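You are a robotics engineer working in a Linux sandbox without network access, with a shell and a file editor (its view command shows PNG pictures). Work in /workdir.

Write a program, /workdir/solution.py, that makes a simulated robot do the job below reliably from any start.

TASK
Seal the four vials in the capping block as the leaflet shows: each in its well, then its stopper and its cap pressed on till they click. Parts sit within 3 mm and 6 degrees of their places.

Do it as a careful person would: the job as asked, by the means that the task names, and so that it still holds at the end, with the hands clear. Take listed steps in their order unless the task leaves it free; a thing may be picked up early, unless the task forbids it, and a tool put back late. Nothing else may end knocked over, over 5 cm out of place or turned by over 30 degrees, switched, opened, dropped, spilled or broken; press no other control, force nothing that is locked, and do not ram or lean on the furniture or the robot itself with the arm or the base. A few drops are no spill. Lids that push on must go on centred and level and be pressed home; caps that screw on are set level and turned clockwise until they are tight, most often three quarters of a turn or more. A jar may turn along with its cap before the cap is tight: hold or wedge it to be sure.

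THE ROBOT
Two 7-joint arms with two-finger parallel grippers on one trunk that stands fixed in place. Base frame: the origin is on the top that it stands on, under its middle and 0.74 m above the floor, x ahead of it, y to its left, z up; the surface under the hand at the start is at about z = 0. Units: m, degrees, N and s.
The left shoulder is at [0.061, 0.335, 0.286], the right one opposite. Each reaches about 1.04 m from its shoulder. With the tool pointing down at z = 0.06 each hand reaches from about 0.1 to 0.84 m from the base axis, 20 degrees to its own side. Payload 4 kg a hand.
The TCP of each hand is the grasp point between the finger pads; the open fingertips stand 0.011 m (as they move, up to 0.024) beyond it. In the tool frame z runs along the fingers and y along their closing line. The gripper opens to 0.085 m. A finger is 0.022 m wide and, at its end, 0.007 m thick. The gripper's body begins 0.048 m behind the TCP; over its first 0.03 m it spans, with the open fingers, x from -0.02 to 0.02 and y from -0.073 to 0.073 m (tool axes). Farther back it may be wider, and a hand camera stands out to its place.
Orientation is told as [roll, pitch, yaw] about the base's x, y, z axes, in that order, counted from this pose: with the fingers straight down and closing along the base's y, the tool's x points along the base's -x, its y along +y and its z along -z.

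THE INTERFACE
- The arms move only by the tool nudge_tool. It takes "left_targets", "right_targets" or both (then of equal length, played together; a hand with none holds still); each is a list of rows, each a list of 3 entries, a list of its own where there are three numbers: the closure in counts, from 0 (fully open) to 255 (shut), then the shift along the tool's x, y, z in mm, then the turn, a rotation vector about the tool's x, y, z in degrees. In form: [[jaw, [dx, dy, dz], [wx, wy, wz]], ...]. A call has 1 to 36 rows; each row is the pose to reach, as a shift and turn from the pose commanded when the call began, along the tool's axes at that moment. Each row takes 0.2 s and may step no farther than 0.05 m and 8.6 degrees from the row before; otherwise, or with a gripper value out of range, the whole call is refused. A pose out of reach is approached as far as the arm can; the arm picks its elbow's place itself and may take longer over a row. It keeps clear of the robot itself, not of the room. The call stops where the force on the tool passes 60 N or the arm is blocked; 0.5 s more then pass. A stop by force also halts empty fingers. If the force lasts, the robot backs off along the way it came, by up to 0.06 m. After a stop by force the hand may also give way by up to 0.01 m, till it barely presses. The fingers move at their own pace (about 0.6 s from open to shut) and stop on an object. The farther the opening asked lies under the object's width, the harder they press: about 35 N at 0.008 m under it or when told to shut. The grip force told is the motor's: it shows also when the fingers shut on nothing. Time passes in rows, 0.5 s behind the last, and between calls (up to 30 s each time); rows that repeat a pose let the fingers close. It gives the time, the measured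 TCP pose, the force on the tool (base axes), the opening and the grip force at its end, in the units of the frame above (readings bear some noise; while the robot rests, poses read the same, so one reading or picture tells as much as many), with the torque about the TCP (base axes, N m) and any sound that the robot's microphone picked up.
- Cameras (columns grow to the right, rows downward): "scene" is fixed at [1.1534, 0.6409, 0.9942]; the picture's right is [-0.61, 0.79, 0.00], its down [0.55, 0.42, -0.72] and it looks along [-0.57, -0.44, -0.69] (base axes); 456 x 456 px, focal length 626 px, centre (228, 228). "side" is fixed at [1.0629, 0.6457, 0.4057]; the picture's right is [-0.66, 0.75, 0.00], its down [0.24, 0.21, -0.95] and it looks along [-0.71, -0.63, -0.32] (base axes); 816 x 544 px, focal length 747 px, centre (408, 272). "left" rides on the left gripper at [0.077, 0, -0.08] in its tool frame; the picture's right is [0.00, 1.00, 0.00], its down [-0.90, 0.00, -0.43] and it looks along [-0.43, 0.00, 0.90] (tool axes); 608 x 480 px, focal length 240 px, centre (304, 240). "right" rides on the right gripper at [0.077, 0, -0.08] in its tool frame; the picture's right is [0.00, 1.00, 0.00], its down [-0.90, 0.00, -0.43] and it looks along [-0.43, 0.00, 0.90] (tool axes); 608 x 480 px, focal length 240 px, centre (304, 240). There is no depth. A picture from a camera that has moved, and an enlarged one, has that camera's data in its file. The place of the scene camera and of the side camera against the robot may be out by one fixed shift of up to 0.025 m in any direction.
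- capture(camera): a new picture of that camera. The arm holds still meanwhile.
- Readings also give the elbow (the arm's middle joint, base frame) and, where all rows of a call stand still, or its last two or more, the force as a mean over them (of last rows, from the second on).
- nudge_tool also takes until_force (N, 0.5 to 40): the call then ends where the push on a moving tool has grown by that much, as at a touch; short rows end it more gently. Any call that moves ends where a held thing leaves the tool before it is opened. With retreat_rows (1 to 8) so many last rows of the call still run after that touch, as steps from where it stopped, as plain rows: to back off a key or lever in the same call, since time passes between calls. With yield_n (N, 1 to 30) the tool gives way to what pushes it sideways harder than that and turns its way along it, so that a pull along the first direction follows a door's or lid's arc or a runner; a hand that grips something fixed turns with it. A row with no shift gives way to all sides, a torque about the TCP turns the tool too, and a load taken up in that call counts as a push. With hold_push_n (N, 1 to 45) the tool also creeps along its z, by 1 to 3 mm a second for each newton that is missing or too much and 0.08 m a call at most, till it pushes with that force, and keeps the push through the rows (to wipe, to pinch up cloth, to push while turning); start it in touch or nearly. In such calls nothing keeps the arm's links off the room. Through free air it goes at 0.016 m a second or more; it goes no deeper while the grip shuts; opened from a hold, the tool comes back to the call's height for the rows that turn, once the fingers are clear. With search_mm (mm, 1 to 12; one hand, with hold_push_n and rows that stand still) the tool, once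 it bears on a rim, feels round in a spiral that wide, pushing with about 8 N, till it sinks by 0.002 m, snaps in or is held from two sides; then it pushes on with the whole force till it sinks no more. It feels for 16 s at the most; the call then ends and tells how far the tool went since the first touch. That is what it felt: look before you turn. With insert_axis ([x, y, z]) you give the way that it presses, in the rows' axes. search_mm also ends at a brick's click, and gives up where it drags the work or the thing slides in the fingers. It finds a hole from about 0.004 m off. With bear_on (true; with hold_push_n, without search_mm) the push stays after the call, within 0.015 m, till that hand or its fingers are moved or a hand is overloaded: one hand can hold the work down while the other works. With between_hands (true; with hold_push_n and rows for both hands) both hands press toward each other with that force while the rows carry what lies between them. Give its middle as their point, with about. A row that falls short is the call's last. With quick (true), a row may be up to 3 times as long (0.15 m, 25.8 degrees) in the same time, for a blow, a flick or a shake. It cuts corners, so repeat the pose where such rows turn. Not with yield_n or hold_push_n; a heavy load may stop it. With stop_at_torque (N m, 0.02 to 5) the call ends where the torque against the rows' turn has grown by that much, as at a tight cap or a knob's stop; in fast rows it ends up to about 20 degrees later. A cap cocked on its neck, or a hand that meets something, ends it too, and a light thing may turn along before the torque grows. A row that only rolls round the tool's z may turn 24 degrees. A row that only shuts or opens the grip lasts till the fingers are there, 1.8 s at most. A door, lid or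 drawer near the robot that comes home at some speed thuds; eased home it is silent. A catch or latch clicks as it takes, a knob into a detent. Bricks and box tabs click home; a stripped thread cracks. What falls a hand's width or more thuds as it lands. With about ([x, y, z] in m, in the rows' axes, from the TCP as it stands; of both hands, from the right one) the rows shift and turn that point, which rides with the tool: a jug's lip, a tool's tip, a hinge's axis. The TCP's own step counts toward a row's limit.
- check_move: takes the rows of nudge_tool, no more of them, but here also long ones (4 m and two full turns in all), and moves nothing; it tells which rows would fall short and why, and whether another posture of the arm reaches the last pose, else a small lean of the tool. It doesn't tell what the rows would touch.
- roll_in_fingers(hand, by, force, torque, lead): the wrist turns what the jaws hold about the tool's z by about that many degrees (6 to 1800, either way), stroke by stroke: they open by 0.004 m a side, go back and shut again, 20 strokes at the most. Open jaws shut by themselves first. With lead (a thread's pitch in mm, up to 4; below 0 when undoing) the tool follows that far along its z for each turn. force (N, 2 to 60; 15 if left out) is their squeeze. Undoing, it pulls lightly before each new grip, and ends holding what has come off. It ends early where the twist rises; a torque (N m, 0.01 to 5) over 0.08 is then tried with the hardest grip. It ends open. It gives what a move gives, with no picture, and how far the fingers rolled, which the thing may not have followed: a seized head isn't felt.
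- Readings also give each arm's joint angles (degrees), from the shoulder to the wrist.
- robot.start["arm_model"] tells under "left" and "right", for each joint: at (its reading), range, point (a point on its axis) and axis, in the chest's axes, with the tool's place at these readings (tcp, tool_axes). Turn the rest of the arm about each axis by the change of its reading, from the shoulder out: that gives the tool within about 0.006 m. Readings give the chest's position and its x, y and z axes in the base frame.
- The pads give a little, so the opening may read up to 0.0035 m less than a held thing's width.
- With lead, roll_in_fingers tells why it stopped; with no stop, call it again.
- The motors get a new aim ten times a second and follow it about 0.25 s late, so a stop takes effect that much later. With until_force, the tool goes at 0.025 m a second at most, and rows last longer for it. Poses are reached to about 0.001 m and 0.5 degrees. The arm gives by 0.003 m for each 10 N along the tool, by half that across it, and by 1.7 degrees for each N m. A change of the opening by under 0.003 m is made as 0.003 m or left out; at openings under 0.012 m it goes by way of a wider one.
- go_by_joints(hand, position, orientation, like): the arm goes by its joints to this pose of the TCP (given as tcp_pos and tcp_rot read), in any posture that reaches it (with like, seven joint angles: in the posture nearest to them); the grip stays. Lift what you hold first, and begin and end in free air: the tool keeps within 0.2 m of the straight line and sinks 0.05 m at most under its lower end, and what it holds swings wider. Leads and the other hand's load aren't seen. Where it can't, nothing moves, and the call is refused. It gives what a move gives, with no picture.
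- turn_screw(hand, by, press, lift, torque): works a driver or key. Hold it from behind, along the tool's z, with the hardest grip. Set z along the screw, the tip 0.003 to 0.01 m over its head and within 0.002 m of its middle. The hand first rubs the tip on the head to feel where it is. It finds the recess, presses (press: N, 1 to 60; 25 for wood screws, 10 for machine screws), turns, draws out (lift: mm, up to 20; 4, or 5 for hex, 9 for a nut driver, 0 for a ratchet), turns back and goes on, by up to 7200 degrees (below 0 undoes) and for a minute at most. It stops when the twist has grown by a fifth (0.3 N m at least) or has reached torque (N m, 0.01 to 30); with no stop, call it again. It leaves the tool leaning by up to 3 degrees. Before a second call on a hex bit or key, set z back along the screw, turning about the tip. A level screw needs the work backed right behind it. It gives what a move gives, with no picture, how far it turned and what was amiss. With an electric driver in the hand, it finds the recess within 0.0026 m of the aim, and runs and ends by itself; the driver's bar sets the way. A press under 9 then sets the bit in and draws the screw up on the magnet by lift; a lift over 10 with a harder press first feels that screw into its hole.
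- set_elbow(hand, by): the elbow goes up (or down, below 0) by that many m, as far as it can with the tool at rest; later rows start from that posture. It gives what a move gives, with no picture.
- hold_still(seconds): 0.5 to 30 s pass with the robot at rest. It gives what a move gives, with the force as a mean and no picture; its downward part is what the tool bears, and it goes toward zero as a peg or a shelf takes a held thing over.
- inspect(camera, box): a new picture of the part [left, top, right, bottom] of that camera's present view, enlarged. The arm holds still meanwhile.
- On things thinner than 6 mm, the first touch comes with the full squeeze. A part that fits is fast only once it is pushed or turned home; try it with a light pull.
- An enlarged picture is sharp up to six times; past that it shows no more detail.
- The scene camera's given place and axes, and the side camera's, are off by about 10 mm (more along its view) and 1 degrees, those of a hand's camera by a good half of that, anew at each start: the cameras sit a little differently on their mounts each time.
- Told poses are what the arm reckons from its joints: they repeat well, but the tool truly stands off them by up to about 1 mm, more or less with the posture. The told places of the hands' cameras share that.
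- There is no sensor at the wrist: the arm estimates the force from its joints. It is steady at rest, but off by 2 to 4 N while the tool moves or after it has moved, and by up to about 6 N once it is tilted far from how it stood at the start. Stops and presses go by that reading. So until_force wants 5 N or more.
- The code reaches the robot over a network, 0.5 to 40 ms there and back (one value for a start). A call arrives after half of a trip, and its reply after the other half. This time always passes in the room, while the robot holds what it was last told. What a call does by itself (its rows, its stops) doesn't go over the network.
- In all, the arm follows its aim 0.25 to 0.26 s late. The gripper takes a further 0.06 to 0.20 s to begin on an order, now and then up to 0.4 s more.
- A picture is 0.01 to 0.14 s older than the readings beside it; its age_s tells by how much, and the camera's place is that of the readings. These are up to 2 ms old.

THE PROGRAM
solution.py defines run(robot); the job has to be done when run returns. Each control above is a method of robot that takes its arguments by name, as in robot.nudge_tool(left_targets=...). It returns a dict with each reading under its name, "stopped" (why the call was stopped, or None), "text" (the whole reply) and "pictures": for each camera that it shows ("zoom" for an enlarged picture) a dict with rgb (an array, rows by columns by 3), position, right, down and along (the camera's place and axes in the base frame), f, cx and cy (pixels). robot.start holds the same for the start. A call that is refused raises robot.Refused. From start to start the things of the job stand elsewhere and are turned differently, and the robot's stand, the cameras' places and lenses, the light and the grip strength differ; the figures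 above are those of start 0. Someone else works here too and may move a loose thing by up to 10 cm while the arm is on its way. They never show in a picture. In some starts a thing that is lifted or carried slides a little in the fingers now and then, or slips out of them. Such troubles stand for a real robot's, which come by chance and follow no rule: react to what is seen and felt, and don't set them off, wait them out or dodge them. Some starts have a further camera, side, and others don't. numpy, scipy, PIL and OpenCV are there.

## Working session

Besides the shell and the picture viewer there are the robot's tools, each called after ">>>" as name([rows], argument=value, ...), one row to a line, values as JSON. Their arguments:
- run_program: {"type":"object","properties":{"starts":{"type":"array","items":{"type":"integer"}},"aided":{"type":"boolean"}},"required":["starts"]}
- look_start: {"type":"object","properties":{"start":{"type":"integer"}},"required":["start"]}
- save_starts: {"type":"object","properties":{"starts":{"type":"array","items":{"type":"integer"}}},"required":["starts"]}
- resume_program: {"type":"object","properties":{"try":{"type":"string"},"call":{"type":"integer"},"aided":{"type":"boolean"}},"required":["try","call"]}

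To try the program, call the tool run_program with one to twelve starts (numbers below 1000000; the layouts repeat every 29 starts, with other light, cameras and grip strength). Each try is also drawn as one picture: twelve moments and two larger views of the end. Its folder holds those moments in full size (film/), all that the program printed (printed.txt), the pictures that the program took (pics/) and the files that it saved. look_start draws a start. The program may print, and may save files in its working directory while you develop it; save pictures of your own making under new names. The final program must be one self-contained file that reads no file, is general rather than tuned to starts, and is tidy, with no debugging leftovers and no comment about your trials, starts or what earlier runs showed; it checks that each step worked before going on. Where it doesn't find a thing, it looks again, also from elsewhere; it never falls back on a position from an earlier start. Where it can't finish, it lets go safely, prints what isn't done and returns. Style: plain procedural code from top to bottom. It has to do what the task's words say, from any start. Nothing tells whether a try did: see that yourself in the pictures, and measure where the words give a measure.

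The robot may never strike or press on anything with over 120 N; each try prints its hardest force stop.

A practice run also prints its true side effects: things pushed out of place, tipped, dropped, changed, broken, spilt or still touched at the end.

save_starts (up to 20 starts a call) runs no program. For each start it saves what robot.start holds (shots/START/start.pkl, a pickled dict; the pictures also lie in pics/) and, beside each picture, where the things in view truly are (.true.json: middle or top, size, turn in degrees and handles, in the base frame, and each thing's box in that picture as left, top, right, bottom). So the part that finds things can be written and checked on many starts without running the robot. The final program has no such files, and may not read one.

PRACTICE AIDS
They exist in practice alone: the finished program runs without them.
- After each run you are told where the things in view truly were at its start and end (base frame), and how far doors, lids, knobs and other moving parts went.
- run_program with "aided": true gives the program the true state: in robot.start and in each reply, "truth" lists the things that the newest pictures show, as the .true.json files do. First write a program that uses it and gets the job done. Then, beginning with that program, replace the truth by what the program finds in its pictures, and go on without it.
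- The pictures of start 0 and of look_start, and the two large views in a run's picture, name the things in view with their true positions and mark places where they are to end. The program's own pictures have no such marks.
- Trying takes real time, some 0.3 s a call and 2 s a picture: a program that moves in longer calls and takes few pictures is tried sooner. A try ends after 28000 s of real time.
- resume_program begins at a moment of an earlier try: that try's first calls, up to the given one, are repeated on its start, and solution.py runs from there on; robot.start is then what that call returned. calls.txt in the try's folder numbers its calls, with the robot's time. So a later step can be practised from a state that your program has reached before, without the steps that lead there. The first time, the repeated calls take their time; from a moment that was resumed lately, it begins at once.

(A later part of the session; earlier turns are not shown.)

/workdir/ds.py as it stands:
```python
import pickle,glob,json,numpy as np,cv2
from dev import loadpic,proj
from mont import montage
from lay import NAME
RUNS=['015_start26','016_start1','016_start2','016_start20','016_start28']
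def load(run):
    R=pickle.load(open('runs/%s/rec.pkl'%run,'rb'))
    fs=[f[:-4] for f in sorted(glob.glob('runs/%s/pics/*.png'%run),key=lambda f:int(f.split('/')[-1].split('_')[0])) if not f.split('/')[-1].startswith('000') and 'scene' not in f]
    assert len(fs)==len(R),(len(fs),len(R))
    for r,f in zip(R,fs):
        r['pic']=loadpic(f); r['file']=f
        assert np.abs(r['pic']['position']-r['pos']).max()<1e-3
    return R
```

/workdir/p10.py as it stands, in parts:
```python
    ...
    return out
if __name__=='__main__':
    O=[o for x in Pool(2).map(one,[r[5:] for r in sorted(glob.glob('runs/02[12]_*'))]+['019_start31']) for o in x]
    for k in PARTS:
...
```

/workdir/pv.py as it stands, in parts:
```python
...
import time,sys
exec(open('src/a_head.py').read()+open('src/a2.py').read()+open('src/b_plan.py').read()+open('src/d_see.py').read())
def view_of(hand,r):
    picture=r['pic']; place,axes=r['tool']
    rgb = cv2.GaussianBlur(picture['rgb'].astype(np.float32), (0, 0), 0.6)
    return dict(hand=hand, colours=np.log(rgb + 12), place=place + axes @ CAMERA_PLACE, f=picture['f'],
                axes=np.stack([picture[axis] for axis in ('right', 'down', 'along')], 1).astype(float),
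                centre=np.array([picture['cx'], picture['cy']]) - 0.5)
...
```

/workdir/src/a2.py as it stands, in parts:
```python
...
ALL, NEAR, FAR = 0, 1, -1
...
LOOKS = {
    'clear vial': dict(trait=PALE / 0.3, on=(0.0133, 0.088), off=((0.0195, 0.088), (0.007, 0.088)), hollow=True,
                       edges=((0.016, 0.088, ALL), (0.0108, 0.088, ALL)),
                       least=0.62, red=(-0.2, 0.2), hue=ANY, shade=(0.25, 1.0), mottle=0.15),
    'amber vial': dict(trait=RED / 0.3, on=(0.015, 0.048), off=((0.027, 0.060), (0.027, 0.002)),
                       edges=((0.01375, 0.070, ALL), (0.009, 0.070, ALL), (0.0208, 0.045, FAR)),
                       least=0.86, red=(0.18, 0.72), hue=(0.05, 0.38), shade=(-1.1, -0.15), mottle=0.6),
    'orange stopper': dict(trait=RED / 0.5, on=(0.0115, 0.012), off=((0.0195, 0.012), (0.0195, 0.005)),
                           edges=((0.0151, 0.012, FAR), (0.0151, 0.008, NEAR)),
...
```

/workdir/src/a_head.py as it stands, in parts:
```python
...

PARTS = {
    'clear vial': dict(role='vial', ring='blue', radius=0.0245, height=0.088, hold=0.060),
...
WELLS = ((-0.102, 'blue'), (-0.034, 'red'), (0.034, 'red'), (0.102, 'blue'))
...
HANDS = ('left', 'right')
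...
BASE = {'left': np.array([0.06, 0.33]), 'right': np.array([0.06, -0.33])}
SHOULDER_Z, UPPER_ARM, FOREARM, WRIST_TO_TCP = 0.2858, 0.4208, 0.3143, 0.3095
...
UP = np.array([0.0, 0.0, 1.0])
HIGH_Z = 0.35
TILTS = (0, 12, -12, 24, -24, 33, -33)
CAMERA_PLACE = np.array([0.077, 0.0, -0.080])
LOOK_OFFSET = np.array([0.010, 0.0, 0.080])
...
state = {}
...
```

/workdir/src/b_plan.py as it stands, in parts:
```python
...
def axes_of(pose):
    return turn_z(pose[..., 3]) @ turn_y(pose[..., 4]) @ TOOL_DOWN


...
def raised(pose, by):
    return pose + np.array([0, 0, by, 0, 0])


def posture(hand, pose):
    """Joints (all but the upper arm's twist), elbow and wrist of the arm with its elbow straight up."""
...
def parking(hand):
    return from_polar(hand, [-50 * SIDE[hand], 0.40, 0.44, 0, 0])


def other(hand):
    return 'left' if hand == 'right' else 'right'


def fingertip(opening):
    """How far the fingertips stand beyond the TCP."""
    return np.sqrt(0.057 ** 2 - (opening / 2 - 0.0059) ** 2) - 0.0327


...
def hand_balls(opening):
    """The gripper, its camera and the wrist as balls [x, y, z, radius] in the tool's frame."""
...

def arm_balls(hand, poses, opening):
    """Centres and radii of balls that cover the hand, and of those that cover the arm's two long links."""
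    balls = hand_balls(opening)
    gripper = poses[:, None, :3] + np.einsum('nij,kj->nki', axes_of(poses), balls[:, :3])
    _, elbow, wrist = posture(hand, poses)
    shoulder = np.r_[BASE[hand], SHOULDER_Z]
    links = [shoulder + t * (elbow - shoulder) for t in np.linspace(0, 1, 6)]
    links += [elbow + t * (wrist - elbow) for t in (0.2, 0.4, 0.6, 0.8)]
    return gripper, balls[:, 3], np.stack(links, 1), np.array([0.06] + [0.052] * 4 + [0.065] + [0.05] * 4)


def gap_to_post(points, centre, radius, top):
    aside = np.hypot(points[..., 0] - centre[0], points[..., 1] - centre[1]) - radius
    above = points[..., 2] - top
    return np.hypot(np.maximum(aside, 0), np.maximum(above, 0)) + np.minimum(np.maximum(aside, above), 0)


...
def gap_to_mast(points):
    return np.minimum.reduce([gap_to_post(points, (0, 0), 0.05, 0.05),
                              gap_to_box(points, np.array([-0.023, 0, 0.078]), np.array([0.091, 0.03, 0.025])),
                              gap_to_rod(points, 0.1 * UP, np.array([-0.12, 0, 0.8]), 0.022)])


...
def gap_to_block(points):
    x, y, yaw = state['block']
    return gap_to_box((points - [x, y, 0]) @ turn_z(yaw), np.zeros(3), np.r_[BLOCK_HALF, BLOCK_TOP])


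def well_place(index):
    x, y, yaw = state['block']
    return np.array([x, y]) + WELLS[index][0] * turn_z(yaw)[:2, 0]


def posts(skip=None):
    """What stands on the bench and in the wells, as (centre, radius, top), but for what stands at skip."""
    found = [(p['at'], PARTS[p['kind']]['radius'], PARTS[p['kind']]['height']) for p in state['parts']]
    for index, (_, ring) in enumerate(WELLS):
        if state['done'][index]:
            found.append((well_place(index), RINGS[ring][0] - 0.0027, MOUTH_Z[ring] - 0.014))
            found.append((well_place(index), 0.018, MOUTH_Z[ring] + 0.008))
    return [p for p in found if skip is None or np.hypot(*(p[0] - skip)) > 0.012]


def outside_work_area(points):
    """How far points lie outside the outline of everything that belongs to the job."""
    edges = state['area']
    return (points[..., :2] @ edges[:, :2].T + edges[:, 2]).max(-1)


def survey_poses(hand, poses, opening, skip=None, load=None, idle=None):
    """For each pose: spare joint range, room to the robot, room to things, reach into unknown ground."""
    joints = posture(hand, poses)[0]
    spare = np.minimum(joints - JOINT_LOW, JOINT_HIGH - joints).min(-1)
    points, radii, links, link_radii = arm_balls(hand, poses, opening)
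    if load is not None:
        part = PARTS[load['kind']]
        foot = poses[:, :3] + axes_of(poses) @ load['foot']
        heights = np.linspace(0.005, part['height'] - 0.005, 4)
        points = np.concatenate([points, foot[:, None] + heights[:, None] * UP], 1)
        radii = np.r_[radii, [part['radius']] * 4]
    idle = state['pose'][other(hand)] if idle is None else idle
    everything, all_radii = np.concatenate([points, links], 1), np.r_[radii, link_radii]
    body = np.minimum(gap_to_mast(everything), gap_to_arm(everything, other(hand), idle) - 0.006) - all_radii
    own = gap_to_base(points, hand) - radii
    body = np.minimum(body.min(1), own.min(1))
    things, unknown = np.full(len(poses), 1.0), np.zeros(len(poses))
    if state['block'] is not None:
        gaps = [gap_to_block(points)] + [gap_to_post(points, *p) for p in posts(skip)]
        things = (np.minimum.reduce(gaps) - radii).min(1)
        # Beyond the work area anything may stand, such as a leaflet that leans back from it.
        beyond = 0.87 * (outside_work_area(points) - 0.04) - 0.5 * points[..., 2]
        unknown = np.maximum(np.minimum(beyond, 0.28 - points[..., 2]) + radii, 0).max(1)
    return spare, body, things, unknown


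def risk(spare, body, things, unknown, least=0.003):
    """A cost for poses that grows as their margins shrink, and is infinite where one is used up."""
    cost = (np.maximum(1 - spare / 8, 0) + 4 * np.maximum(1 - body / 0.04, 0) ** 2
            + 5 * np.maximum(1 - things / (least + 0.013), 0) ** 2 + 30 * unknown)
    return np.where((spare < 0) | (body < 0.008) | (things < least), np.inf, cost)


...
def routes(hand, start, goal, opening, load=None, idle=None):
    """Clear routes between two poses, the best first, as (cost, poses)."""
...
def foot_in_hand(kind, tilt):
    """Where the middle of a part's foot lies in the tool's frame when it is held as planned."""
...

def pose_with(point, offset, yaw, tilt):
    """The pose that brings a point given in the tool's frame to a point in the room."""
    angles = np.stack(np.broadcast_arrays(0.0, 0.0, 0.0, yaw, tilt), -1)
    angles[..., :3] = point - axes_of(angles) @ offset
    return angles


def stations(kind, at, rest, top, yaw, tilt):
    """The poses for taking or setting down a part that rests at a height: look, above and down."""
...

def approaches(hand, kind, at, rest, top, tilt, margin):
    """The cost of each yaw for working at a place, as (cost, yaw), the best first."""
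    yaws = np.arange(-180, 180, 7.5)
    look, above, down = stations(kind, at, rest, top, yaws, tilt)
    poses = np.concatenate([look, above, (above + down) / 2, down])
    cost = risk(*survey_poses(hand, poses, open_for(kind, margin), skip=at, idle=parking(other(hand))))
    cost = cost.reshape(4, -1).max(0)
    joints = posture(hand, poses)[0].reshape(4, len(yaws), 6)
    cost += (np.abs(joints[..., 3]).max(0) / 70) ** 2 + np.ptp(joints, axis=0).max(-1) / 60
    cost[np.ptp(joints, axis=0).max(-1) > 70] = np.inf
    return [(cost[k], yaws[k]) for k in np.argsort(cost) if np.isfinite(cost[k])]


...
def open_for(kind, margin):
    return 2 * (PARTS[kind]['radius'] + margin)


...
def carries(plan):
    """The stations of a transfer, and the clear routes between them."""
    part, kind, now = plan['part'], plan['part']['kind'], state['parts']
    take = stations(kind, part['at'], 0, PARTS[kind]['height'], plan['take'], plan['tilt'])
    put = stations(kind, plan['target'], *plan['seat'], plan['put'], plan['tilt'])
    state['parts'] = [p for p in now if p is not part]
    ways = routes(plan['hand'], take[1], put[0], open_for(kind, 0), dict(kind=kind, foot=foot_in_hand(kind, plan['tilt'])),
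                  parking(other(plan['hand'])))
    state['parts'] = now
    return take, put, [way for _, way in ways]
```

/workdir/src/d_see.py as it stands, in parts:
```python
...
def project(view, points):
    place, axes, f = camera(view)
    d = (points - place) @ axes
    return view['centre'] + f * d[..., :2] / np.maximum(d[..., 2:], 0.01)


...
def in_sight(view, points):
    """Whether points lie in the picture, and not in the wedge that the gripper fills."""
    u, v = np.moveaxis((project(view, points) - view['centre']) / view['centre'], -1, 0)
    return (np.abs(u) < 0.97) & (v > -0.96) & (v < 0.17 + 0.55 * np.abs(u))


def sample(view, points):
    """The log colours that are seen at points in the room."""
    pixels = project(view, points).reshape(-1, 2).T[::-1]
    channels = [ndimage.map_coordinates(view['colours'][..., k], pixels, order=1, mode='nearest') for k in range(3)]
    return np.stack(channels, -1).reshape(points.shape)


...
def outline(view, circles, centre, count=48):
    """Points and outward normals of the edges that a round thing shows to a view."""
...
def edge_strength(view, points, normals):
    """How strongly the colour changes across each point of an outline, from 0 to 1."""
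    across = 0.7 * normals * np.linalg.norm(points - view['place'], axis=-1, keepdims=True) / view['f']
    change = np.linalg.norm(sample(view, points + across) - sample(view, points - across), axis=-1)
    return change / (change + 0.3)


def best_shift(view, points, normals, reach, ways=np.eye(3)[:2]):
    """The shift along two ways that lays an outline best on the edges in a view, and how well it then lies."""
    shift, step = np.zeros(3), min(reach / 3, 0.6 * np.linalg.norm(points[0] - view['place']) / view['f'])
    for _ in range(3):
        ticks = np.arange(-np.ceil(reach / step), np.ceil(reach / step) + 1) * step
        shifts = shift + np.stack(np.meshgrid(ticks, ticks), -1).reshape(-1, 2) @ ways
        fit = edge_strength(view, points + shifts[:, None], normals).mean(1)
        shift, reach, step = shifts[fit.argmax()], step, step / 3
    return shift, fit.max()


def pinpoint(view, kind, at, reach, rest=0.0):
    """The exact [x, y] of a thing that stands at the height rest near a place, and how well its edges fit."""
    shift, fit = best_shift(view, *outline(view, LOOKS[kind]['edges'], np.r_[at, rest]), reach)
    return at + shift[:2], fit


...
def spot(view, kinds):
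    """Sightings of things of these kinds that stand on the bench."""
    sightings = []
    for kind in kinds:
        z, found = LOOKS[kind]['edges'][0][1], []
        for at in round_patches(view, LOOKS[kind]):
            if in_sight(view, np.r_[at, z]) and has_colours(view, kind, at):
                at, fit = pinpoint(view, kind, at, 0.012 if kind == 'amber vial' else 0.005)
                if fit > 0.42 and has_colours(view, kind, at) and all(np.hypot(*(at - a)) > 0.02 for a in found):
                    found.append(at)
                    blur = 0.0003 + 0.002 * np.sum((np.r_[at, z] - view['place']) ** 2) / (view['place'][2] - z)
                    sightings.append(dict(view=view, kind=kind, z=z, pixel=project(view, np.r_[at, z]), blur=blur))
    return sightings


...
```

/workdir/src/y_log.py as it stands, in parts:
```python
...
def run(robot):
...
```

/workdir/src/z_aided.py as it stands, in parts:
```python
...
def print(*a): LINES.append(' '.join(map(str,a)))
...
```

View /workdir/v/c.png

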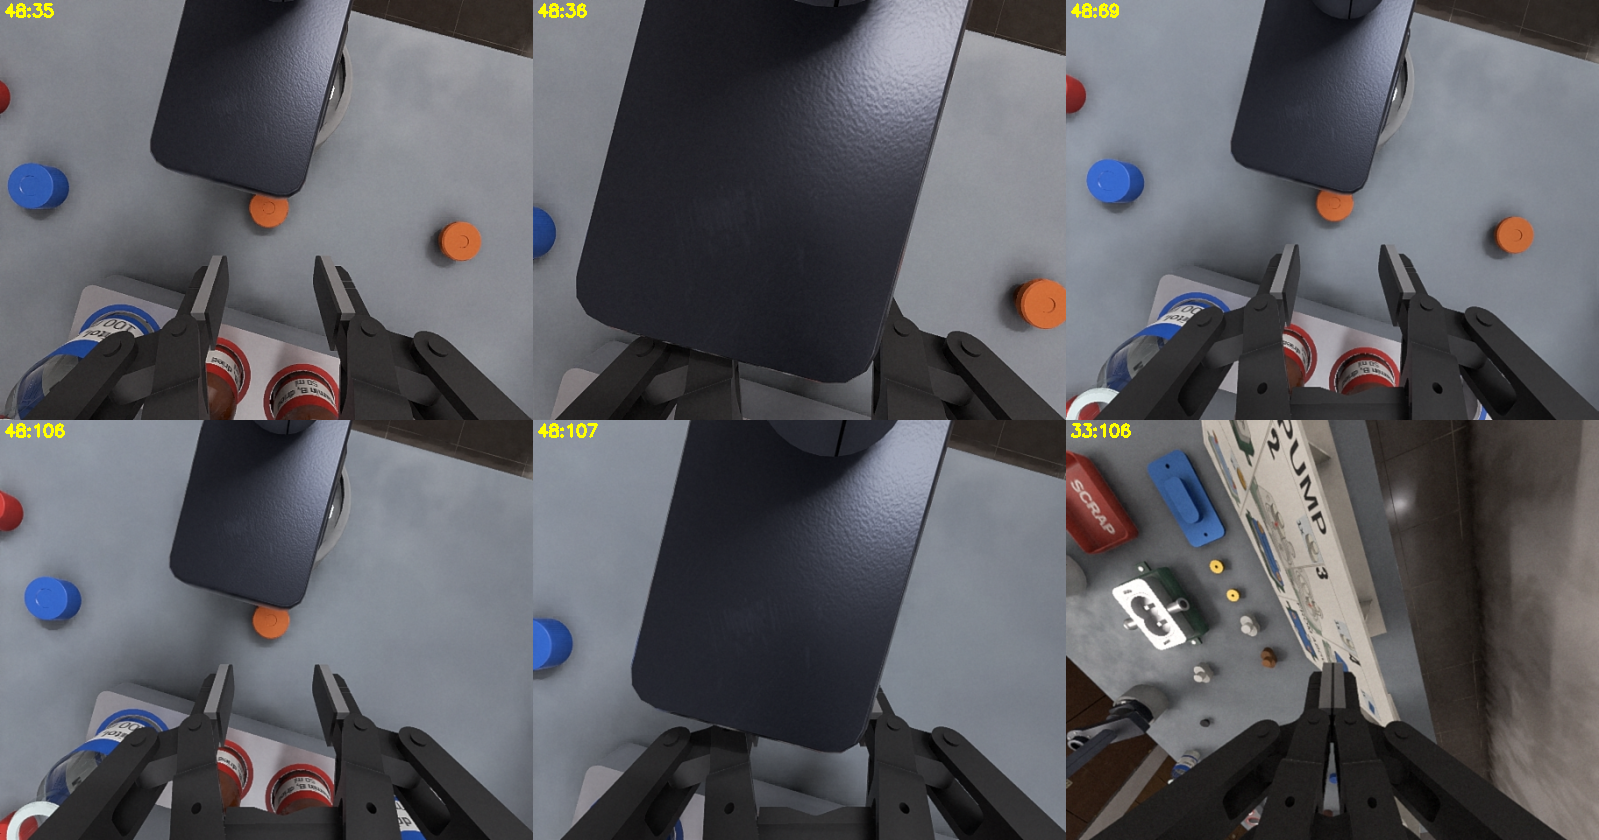

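```bash
cd /workdir && cp -r src src_ctx4 && python3 - <<'EOF'
import re
def sub(path, old, new, count=1):
    s=open(path).read(); assert s.count(old)>=1,(path,old); open(path,'w').write(s.replace(old,new,count))
B='src/b_plan.py'
sub(B,'''def arm_balls(hand, poses, opening):
    """Centres and radii of balls that cover the hand, and of those that cover the arm's two long links."""
    balls = hand_balls(opening)
    gripper = poses[:, None, :3] + np.einsum('nij,kj->nki', axes_of(poses), balls[:, :3])
    _, elbow, wrist = posture(hand, poses)
    shoulder = np.r_[BASE[hand], SHOULDER_Z]
    links = [shoulder + t * (elbow - shoulder) for t in np.linspace(0, 1, 6)]
    links += [elbow + t * (wrist - elbow) for t in (0.2, 0.4, 0.6, 0.8)]
    return gripper, balls[:, 3], np.stack(links, 1), np.array([0.06] + [0.052] * 4 + [0.065] + [0.05] * 4)
''','''def load_balls(load):
    """What a hand holds, as balls in the tool's frame."""
    if load is None:
        return np.zeros((0, 4))
    part = PARTS[load['kind']]
    return np.array([[*(load['foot'] + height * load['up']), part['radius']]
                     for height in np.linspace(0.005, part['height'] - 0.005, 4)])


def link_balls(hand, poses):
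    """Centres and radii of balls that cover the arm's two long links."""
    _, elbow, wrist = posture(hand, poses)
    shoulder = np.r_[BASE[hand], SHOULDER_Z]
    links = [shoulder + t * (elbow - shoulder) for t in np.linspace(0, 1, 6)]
    links += [elbow + t * (wrist - elbow) for t in (0.2, 0.4, 0.6, 0.8)]
    return np.stack(links, 1), np.array([0.06] + [0.052] * 4 + [0.065] + [0.05] * 4)
''')
sub(B,'''    found = [(p['at'], PARTS[p['kind']]['radius'], PARTS[p['kind']]['height']) for p in state['parts']]
''','''    found = [(p['at'], *p['size']) for p in state['parts']]
''')
sub(B,'''def outside_work_area(points):''','''def hidden(eyes, points, margin=0.0, skip=None, balls=()):
    """Whether a known thing or one of the balls hides points, or what lies within a margin of them, from eyes."""
    share = np.linspace(0.02, 0.8, 24)
    sight = points[..., None, :] + share[:, None] * (eyes - points)[..., None, :]
    gaps = [gap_to_mast(sight), gap_to_block(sight), *(gap_to_post(sight, *p) for p in posts(skip)),
            *(np.linalg.norm(sight - ball[:3], axis=-1) - ball[3] for ball in balls)]
    return (np.minimum.reduce(gaps) < margin * (1 - share)).any(-1)


def hidden_from(poses, point):
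    """Whether the camera of a hand in these poses has no free sight of a part's top at a point."""
    return hidden(poses[..., :3] + axes_of(poses) @ CAMERA_PLACE, point, 0.003, point[:2])


def outside_work_area(points):''')
sub(B,'''    points, radii, links, link_radii = arm_balls(hand, poses, opening)
    if load is not None:
        part = PARTS[load['kind']]
        foot = poses[:, :3] + axes_of(poses) @ load['foot']
        heights = np.linspace(0.005, part['height'] - 0.005, 4)
        points = np.concatenate([points, foot[:, None] + heights[:, None] * UP], 1)
        radii = np.r_[radii, [part['radius']] * 4]
''','''    balls = np.concatenate([hand_balls(opening), load_balls(load)])
    points, radii = poses[:, None, :3] + np.einsum('nij,kj->nki', axes_of(poses), balls[:, :3]), balls[:, 3]
    links, link_radii = link_balls(hand, poses)
''')
sub(B,'''        gaps = [gap_to_block(points)] + [gap_to_post(points, *p) for p in posts(skip)]
''','''        bench = np.where(balls[:, 2] < -0.04, points[..., 2], 1)
        gaps = [bench, gap_to_block(points), *(gap_to_post(points, *p) for p in posts(skip))]
''')
sub(B,'''def approaches(hand, kind, at, rest, top, tilt, margin):
    """The cost of each yaw for working at a place, as (cost, yaw), the best first."""
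    yaws = np.arange(-180, 180, 7.5)
    look, above, down = stations(kind, at, rest, top, yaws, tilt)
    poses = np.concatenate([look, above, (above + down) / 2, down])
    cost = risk(*survey_poses(hand, poses, open_for(kind, margin), skip=at, idle=parking(other(hand))))
    cost = cost.reshape(4, -1).max(0)
    joints = posture(hand, poses)[0].reshape(4, len(yaws), 6)
    cost += (np.abs(joints[..., 3]).max(0) / 70) ** 2 + np.ptp(joints, axis=0).max(-1) / 60
    cost[np.ptp(joints, axis=0).max(-1) > 70] = np.inf
    return [(cost[k], yaws[k]) for k in np.argsort(cost) if np.isfinite(cost[k])]
''','''def descent_costs(hand, look, above, down, opening, at):
    """What it costs to go down through each of several sets of stations to what stands at a place."""
    poses = np.concatenate([look, above, (above + down) / 2, down])
    cost = risk(*survey_poses(hand, poses, opening, skip=at, idle=parking(other(hand)))).reshape(4, -1).max(0)
    joints = posture(hand, poses)[0].reshape(4, -1, 6)
    sweep = np.ptp(joints, axis=0).max(-1)
    return np.where(sweep > 70, np.inf, cost + sweep / 60 + (np.abs(joints[..., 3]).max(0) / 70) ** 2)


def approaches(hand, kind, at, rest, top, tilt, margin):
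    """The cost of each yaw for working at a place, as (cost, yaw), the best first."""
    look, above, down = stations(kind, at, rest, top, YAWS, tilt)
    cost = descent_costs(hand, look, above, down, open_for(kind, margin), at) + hidden_from(look, np.r_[at, top])
    return [(cost[k], YAWS[k]) for k in np.argsort(cost) if np.isfinite(cost[k])]


def vantages(hand, point):
    """Clear poses from which a hand's camera has a point in plain sight from close by, the best first."""
    poses = np.concatenate([pose_with(point, np.array([x, 0, z]), YAWS[::2], 0)
                            for x in (0.01, 0.06, 0.11) for z in (0.11, 0.15, 0.2)])
    eyes = poses[:, :3] + axes_of(poses) @ CAMERA_PLACE
    cost = (risk(*survey_poses(hand, poses, 0, idle=parking(other(hand))), least=0.015)
            + 10 * np.linalg.norm(eyes - point, axis=1) + 2 * hidden(eyes, point, 0.015, point[:2]))
    cost[hidden_from(poses, point)] = np.inf
    return [poses[k] for k in np.argsort(cost) if cost[k] < 6]
''')
sub(B,'''    ways = routes(plan['hand'], take[1], put[0], open_for(kind, 0), dict(kind=kind, foot=foot_in_hand(kind, plan['tilt'])),
                  parking(other(plan['hand'])))
''','''    load = load_at(kind, np.r_[part['at'], 0], UP, take[2][:3], axes_of(take[2]))
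    ways = routes(plan['hand'], take[1], put[0], open_for(kind, 0), load, parking(other(plan['hand'])))
''')
sub(B,'''def pose_with(point, offset, yaw, tilt):''','''def load_at(kind, foot, up, place, axes):
    """A part with its foot and its axis in the room, as the load of a tool that has closed on it."""
    return dict(kind=kind, foot=(foot - place) @ axes * [1, 0, 1], up=up @ axes, span=open_for(kind, 0))


def pose_with(point, offset, yaw, tilt):''')
s=open(B).read().rstrip('\n')+'''


def astride(kind, middle, grip, yaw, tilt, room):
    """The pose that has the middle of a part at a grip in the tool's frame, raised till the fingertips have room."""
    pose, t = pose_with(middle, grip, yaw, tilt), np.radians(tilt)
    lowest = pose[..., 2] - fingertip(open_for(kind, 0)) * np.cos(t) - 0.011 * abs(np.sin(t))
    pose[..., 2] += np.maximum(room - lowest, 0)
    return pose


def tumbles(fallen, target):
    """Ways to take a fallen part and set it down up to a quarter turn nearer to upright, as (cost, hand, take, put)."""
    kind, up, part, found = fallen['kind'], fallen['up'], PARTS[fallen['kind']], []
    lean, heading = np.degrees([np.arccos(up[2]), np.arctan2(up[1], up[0])])
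    turn, middle = min(lean, 90), np.r_[fallen['at'], middle_height(kind, lean)]
    grip = np.array([0, 0, fingertip(open_for(kind, 0)) - 0.012])
    for hand, tilt in itertools.product(HANDS, (-45, -35, -25, -15, 35, 45, 55, 65)):
        yaws = YAWS if lean > 170 else np.array([heading + 180 * (tilt < 0)])
        takes = astride(kind, middle, grip, yaws, tilt, min(part['hold'], 0.006) - 0.001)
        puts = astride(kind, np.r_[target, middle_height(kind, lean - turn)],
                       (middle - takes[0, :3]) @ axes_of(takes[0]), YAWS, tilt - np.sign(tilt) * turn, 0)
        costs = [descent_costs(hand, raised(down, 0.07), raised(down, 0.03), down, open_for(kind, 0.008), at)
                 for down, at in ((takes, fallen['at']), (puts, target))]
        for i, j in itertools.product(*(np.argsort(cost)[:12:4] for cost in costs)):
            found.append((costs[0][i] + costs[1][j] + abs(abs(tilt) - turn / 2) / 30, hand, takes[i], puts[j]))
    return sorted((way for way in found if np.isfinite(way[0])), key=lambda way: way[0])
'''
open(B,'w').write(s)
sub(B,'''def astride(''','''def middle_height(kind, lean):
    """How high the middle of a part is when it rests on the bench with its axis at a lean."""
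    points = np.array(PARTS[kind]['profile']) - [0, PARTS[kind]['height'] / 2]
    return (points @ [np.sin(np.radians(lean)), -np.cos(np.radians(lean))]).max()


def astride(''')
A='src/a_head.py'
sub(A,"TILTS = (0,","YAWS = np.arange(-180, 180, 7.5)\nTILTS = (0,")
s=open(A).read()
i=s.index('PARTS = {'); j=s.index('ROLES =')
s=s[:i]+'''# hold: the height at which a part is gripped; profile: its outline as (radius, z), from the foot up.
PARTS = {
    'clear vial': dict(role='vial', ring='blue', radius=0.0245, height=0.088, hold=0.060,
                       profile=((0.0245, 0), (0.0245, 0.066), (0.014, 0.077), (0.016, 0.088))),
    'amber vial': dict(role='vial', ring='red', radius=0.0210, height=0.070, hold=0.052,
                       profile=((0.021, 0), (0.021, 0.048), (0.012, 0.059), (0.0138, 0.070))),
    'orange stopper': dict(role='stopper', ring='blue', radius=0.0155, height=0.012, hold=0.0060,
                           profile=((0.0105, 0), (0.0105, 0.008), (0.0153, 0.008), (0.0153, 0.012))),
    'black stopper': dict(role='stopper', ring='red', radius=0.0135, height=0.012, hold=0.0060,
                          profile=((0.0088, 0), (0.0088, 0.008), (0.0133, 0.008), (0.0133, 0.012))),
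    'blue cap': dict(role='cap', ring='blue', radius=0.0180, height=0.014, hold=0.0035,
                     profile=((0.0175, 0), (0.0175, 0.014))),
    'red cap': dict(role='cap', ring='red', radius=0.0160, height=0.014, hold=0.0035,
                    profile=((0.0154, 0), (0.0154, 0.014))),
}
'''+s[j:]
open(A,'w').write(s)

L='src/a2.py'
sub(L,'''                       edges=((0.016, 0.088, ALL), (0.0108, 0.088, ALL)),
''','''                       edges=((0.016, 0.088, ALL), (0.0108, 0.088, ALL)),
                       bands=tuple((0.0245, z, NEAR) for z in (0.0225, 0.0265, 0.0505, 0.0625)),
''')
sub(L,'''(0.0208, 0.045, FAR)),
''','''(0.0208, 0.045, FAR)),
                       bands=tuple((0.021, z, NEAR) for z in (0.022, 0.0245, 0.0375, 0.044)),
''')
D='src/d_see.py'
sub(D,'''def best_shift(view, points, normals, reach, ways=np.eye(3)[:2]):
    """The shift along two ways that lays an outline best on the edges in a view, and how well it then lies."""''','''def best_shift(view, points, normals, reach, weights=None):
    """The level shift that lays an outline best on the edges in a view, and how well it then lies."""''')
sub(D,'''        shifts = shift + np.stack(np.meshgrid(ticks, ticks), -1).reshape(-1, 2) @ ways
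        fit = edge_strength(view, points + shifts[:, None], normals).mean(1)
''','''        shifts = shift + np.stack(np.meshgrid(ticks, ticks, 0), -1).reshape(-1, 3)
        fit = np.average(edge_strength(view, points + shifts[:, None], normals), 1, weights)
''')
sub(D,"    return shift, fit.max()","    return shift[:2], fit.max()")
sub(D,"    return at + shift[:2], fit","    return at + shift, fit")
sub(D,"sightings.append(dict(view=view, kind=kind, z=z, pixel=project(view, np.r_[at, z]), blur=blur))","pixel = project(view, np.r_[at, z])\n                    sightings.append(dict(view=view, kind=kind, z=z, pixel=pixel, blur=blur, fit=fit))")
EOF
cat > p11.py <<'EOF'
# joint ring fit on saved well shots
from pv import *
from multiprocessing import Pool
def find_well(view, well, hand, load, tool):
    place, axes = tool
    balls = load_balls(load); balls[:, :3] = place + balls[:, :3] @ axes.T
    rings = [outline(view, LOOKS[ring + ' ring']['edges'], np.r_[well_place(index), 0]) for index, (_, ring) in enumerate(WELLS)]
    points, normals = (np.concatenate(x) for x in zip(*rings))
    shown = in_sight(view, points) & ~hidden(view['place'], points, balls=balls)
    if shown.sum() < 6: return None, 0, shown.sum(), 0
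    weights = (0.05 + np.linalg.norm(points[:, :2] - well_place(well), axis=1)) ** -2
    shift, fit = best_shift(view, points[shown], normals[shown], 0.004, weights[shown])
    traits = np.concatenate([[LOOKS[ring + ' ring']['trait']] * len(r[0]) for r, (_, ring) in zip(rings, WELLS)])
    inward = np.tile(np.repeat([0.002, -0.002], 48), 4)[:, None] * normals
    P = points + np.r_[shift, 0]
    contrast = np.sum((sample(view, P + inward) - sample(view, P - inward)) * traits, 1)[shown]
    return shift, fit, shown.sum(), np.mean(contrast > 0.5)
def one(run):
    R=load(run); out=[]; rng=np.random.default_rng(0)
    for k,r in enumerate(R):
        L=r['load']
        if not L or 'seems' not in L or not r['truth'] or r['tool'][0][2]>0.3: continue
        state.update(mount=r['mount'],block=r['block'].copy(),done=r['done'],parts=[]); v=view_of(r['hand'],r); pl,ax=r['tool']
        L=dict(L,up=UP@ax); P=pl+ax@LOOK_OFFSET; well=min(range(4),key=lambda i:np.hypot(*(well_place(i)-P[:2])))
        if np.hypot(*(well_place(well)-P[:2]))>0.03: continue
        t=[t for t in r['truth'] if 'block' in t['name']]
        d=(np.array(t[0]['centre'][:2])-r['block'][:2])*1000 if t else np.zeros(2)*np.nan
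        s,f,n,c=find_well(v,well,r['hand'],L,r['tool']); wrong=[]
        for _ in range(3):
            a=rng.uniform(0,6.3); state['block']=r['block']+np.r_[rng.uniform(0.008,0.06)*np.array([np.cos(a),np.sin(a)]),0]
            wrong.append(find_well(v,well,r['hand'],L,r['tool'])[1:])
        out.append((L['kind'],run[4:],k,well,round(r['poses'][r['hand']][4]),d.round(1),np.zeros(2)*np.nan if s is None else (s*1000).round(1),round(f,2),n,round(c,2),wrong))
    return out
if __name__=='__main__':
    O=[o for x in Pool(2).map(one,[r[5:] for r in sorted(glob.glob('runs/02[12]_*'))]+['019_start31']) for o in x]
    E=np.array([np.hypot(*(o[5]-o[6])) for o in O]); print(len(O),'err',np.nanpercentile(E,[50,90,99,100]),'fit',np.percentile([o[7] for o in O],[0,5,50]),'n',np.percentile([o[8] for o in O],[0,5,50]),'col',np.percentile([o[9] for o in O],[0,5,50]))
    W=np.array([w for o in O for w in o[10]]); print('wrong',np.percentile(W[:,[0,2]],[50,90,99,100],axis=0).T)
    for o,e in zip(O,E):
        if not e<1.8 or o[8]<25 or o[9]<0.6 or o[7]<0.45: print(*o[:10])
EOF
time python3 p11.py
```

```text
146 err [0.539 1.111 1.542 1.803] fit [0.55 0.58 0.66] n [ 52.    72.75 173.  ] col [0.77 0.81 0.98]
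wrong [[0.246 0.397 0.468 0.51 ]
 [0.117 0.329 0.455 0.549]]
orange stopper start57 56 0 0 [0.7 0.2] [-1.1  0.3] 0.6 93 0.82
real	0m24.457s
user	0m38.127s
sys	0m2.039s
```

```bash
cd /workdir && time python3 p9.py 2>&1 | cut -c1-100
```

```text
false:
   black stopper start33 2 8 0.5 0.49 0.76 [0.19 0.17]
   black stopper start33 2 6 0.4 0.49 0.8 [0.19 0.22]
   black stopper start33 2 14 0.3 0.57 0.37 [ 0.28 -0.32]
   black stopper start36 2 10 0.36 0.69 0.15 [0.26 0.12]
   black stopper start44 3 6 0.35 0.48 0.63 [0.19 0.22]
   black stopper start44 2 10 0.32 0.44 0.56 [0.2  0.16]
   black stopper start44 2 8 0.57 0.47 0.58 [0.19 0.17]
   amber vial start54 2 6 0.51 0.53 0.35 [ 0.12 -0.08]
weak true:
   orange stopper start29 4 3 0.41 0.57 0.41 [ 0.01 -0.08]
   clear vial start33 2 4 0.27 0.64 0.34 [-0.02 -0.23]
   orange stopper start48 6 6 0.57 0.64 0.13 [0.08 0.02]
   orange stopper start49 12 10 0.34 0.59 0.12 [ 0.16 -0.34]
   black stopper start54 2 4 0.15 0.73 0.26 [-0.03 -0.33]
   black stopper start31 8 6 0.32 0.69 0.25 [0.17 0.28]
clear vial [0.64  0.672 0.72 ]
amber vial [0.55  0.582 0.635]
orange stopper [0.54  0.55  0.585]
black stopper [0.67  0.672 0.705]
blue cap [0.5  0.55 0.59]
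red cap [0.59  0.601 0.63 ]
real	0m39.041s
user	1m12.336s
sys	0m1.544s
```

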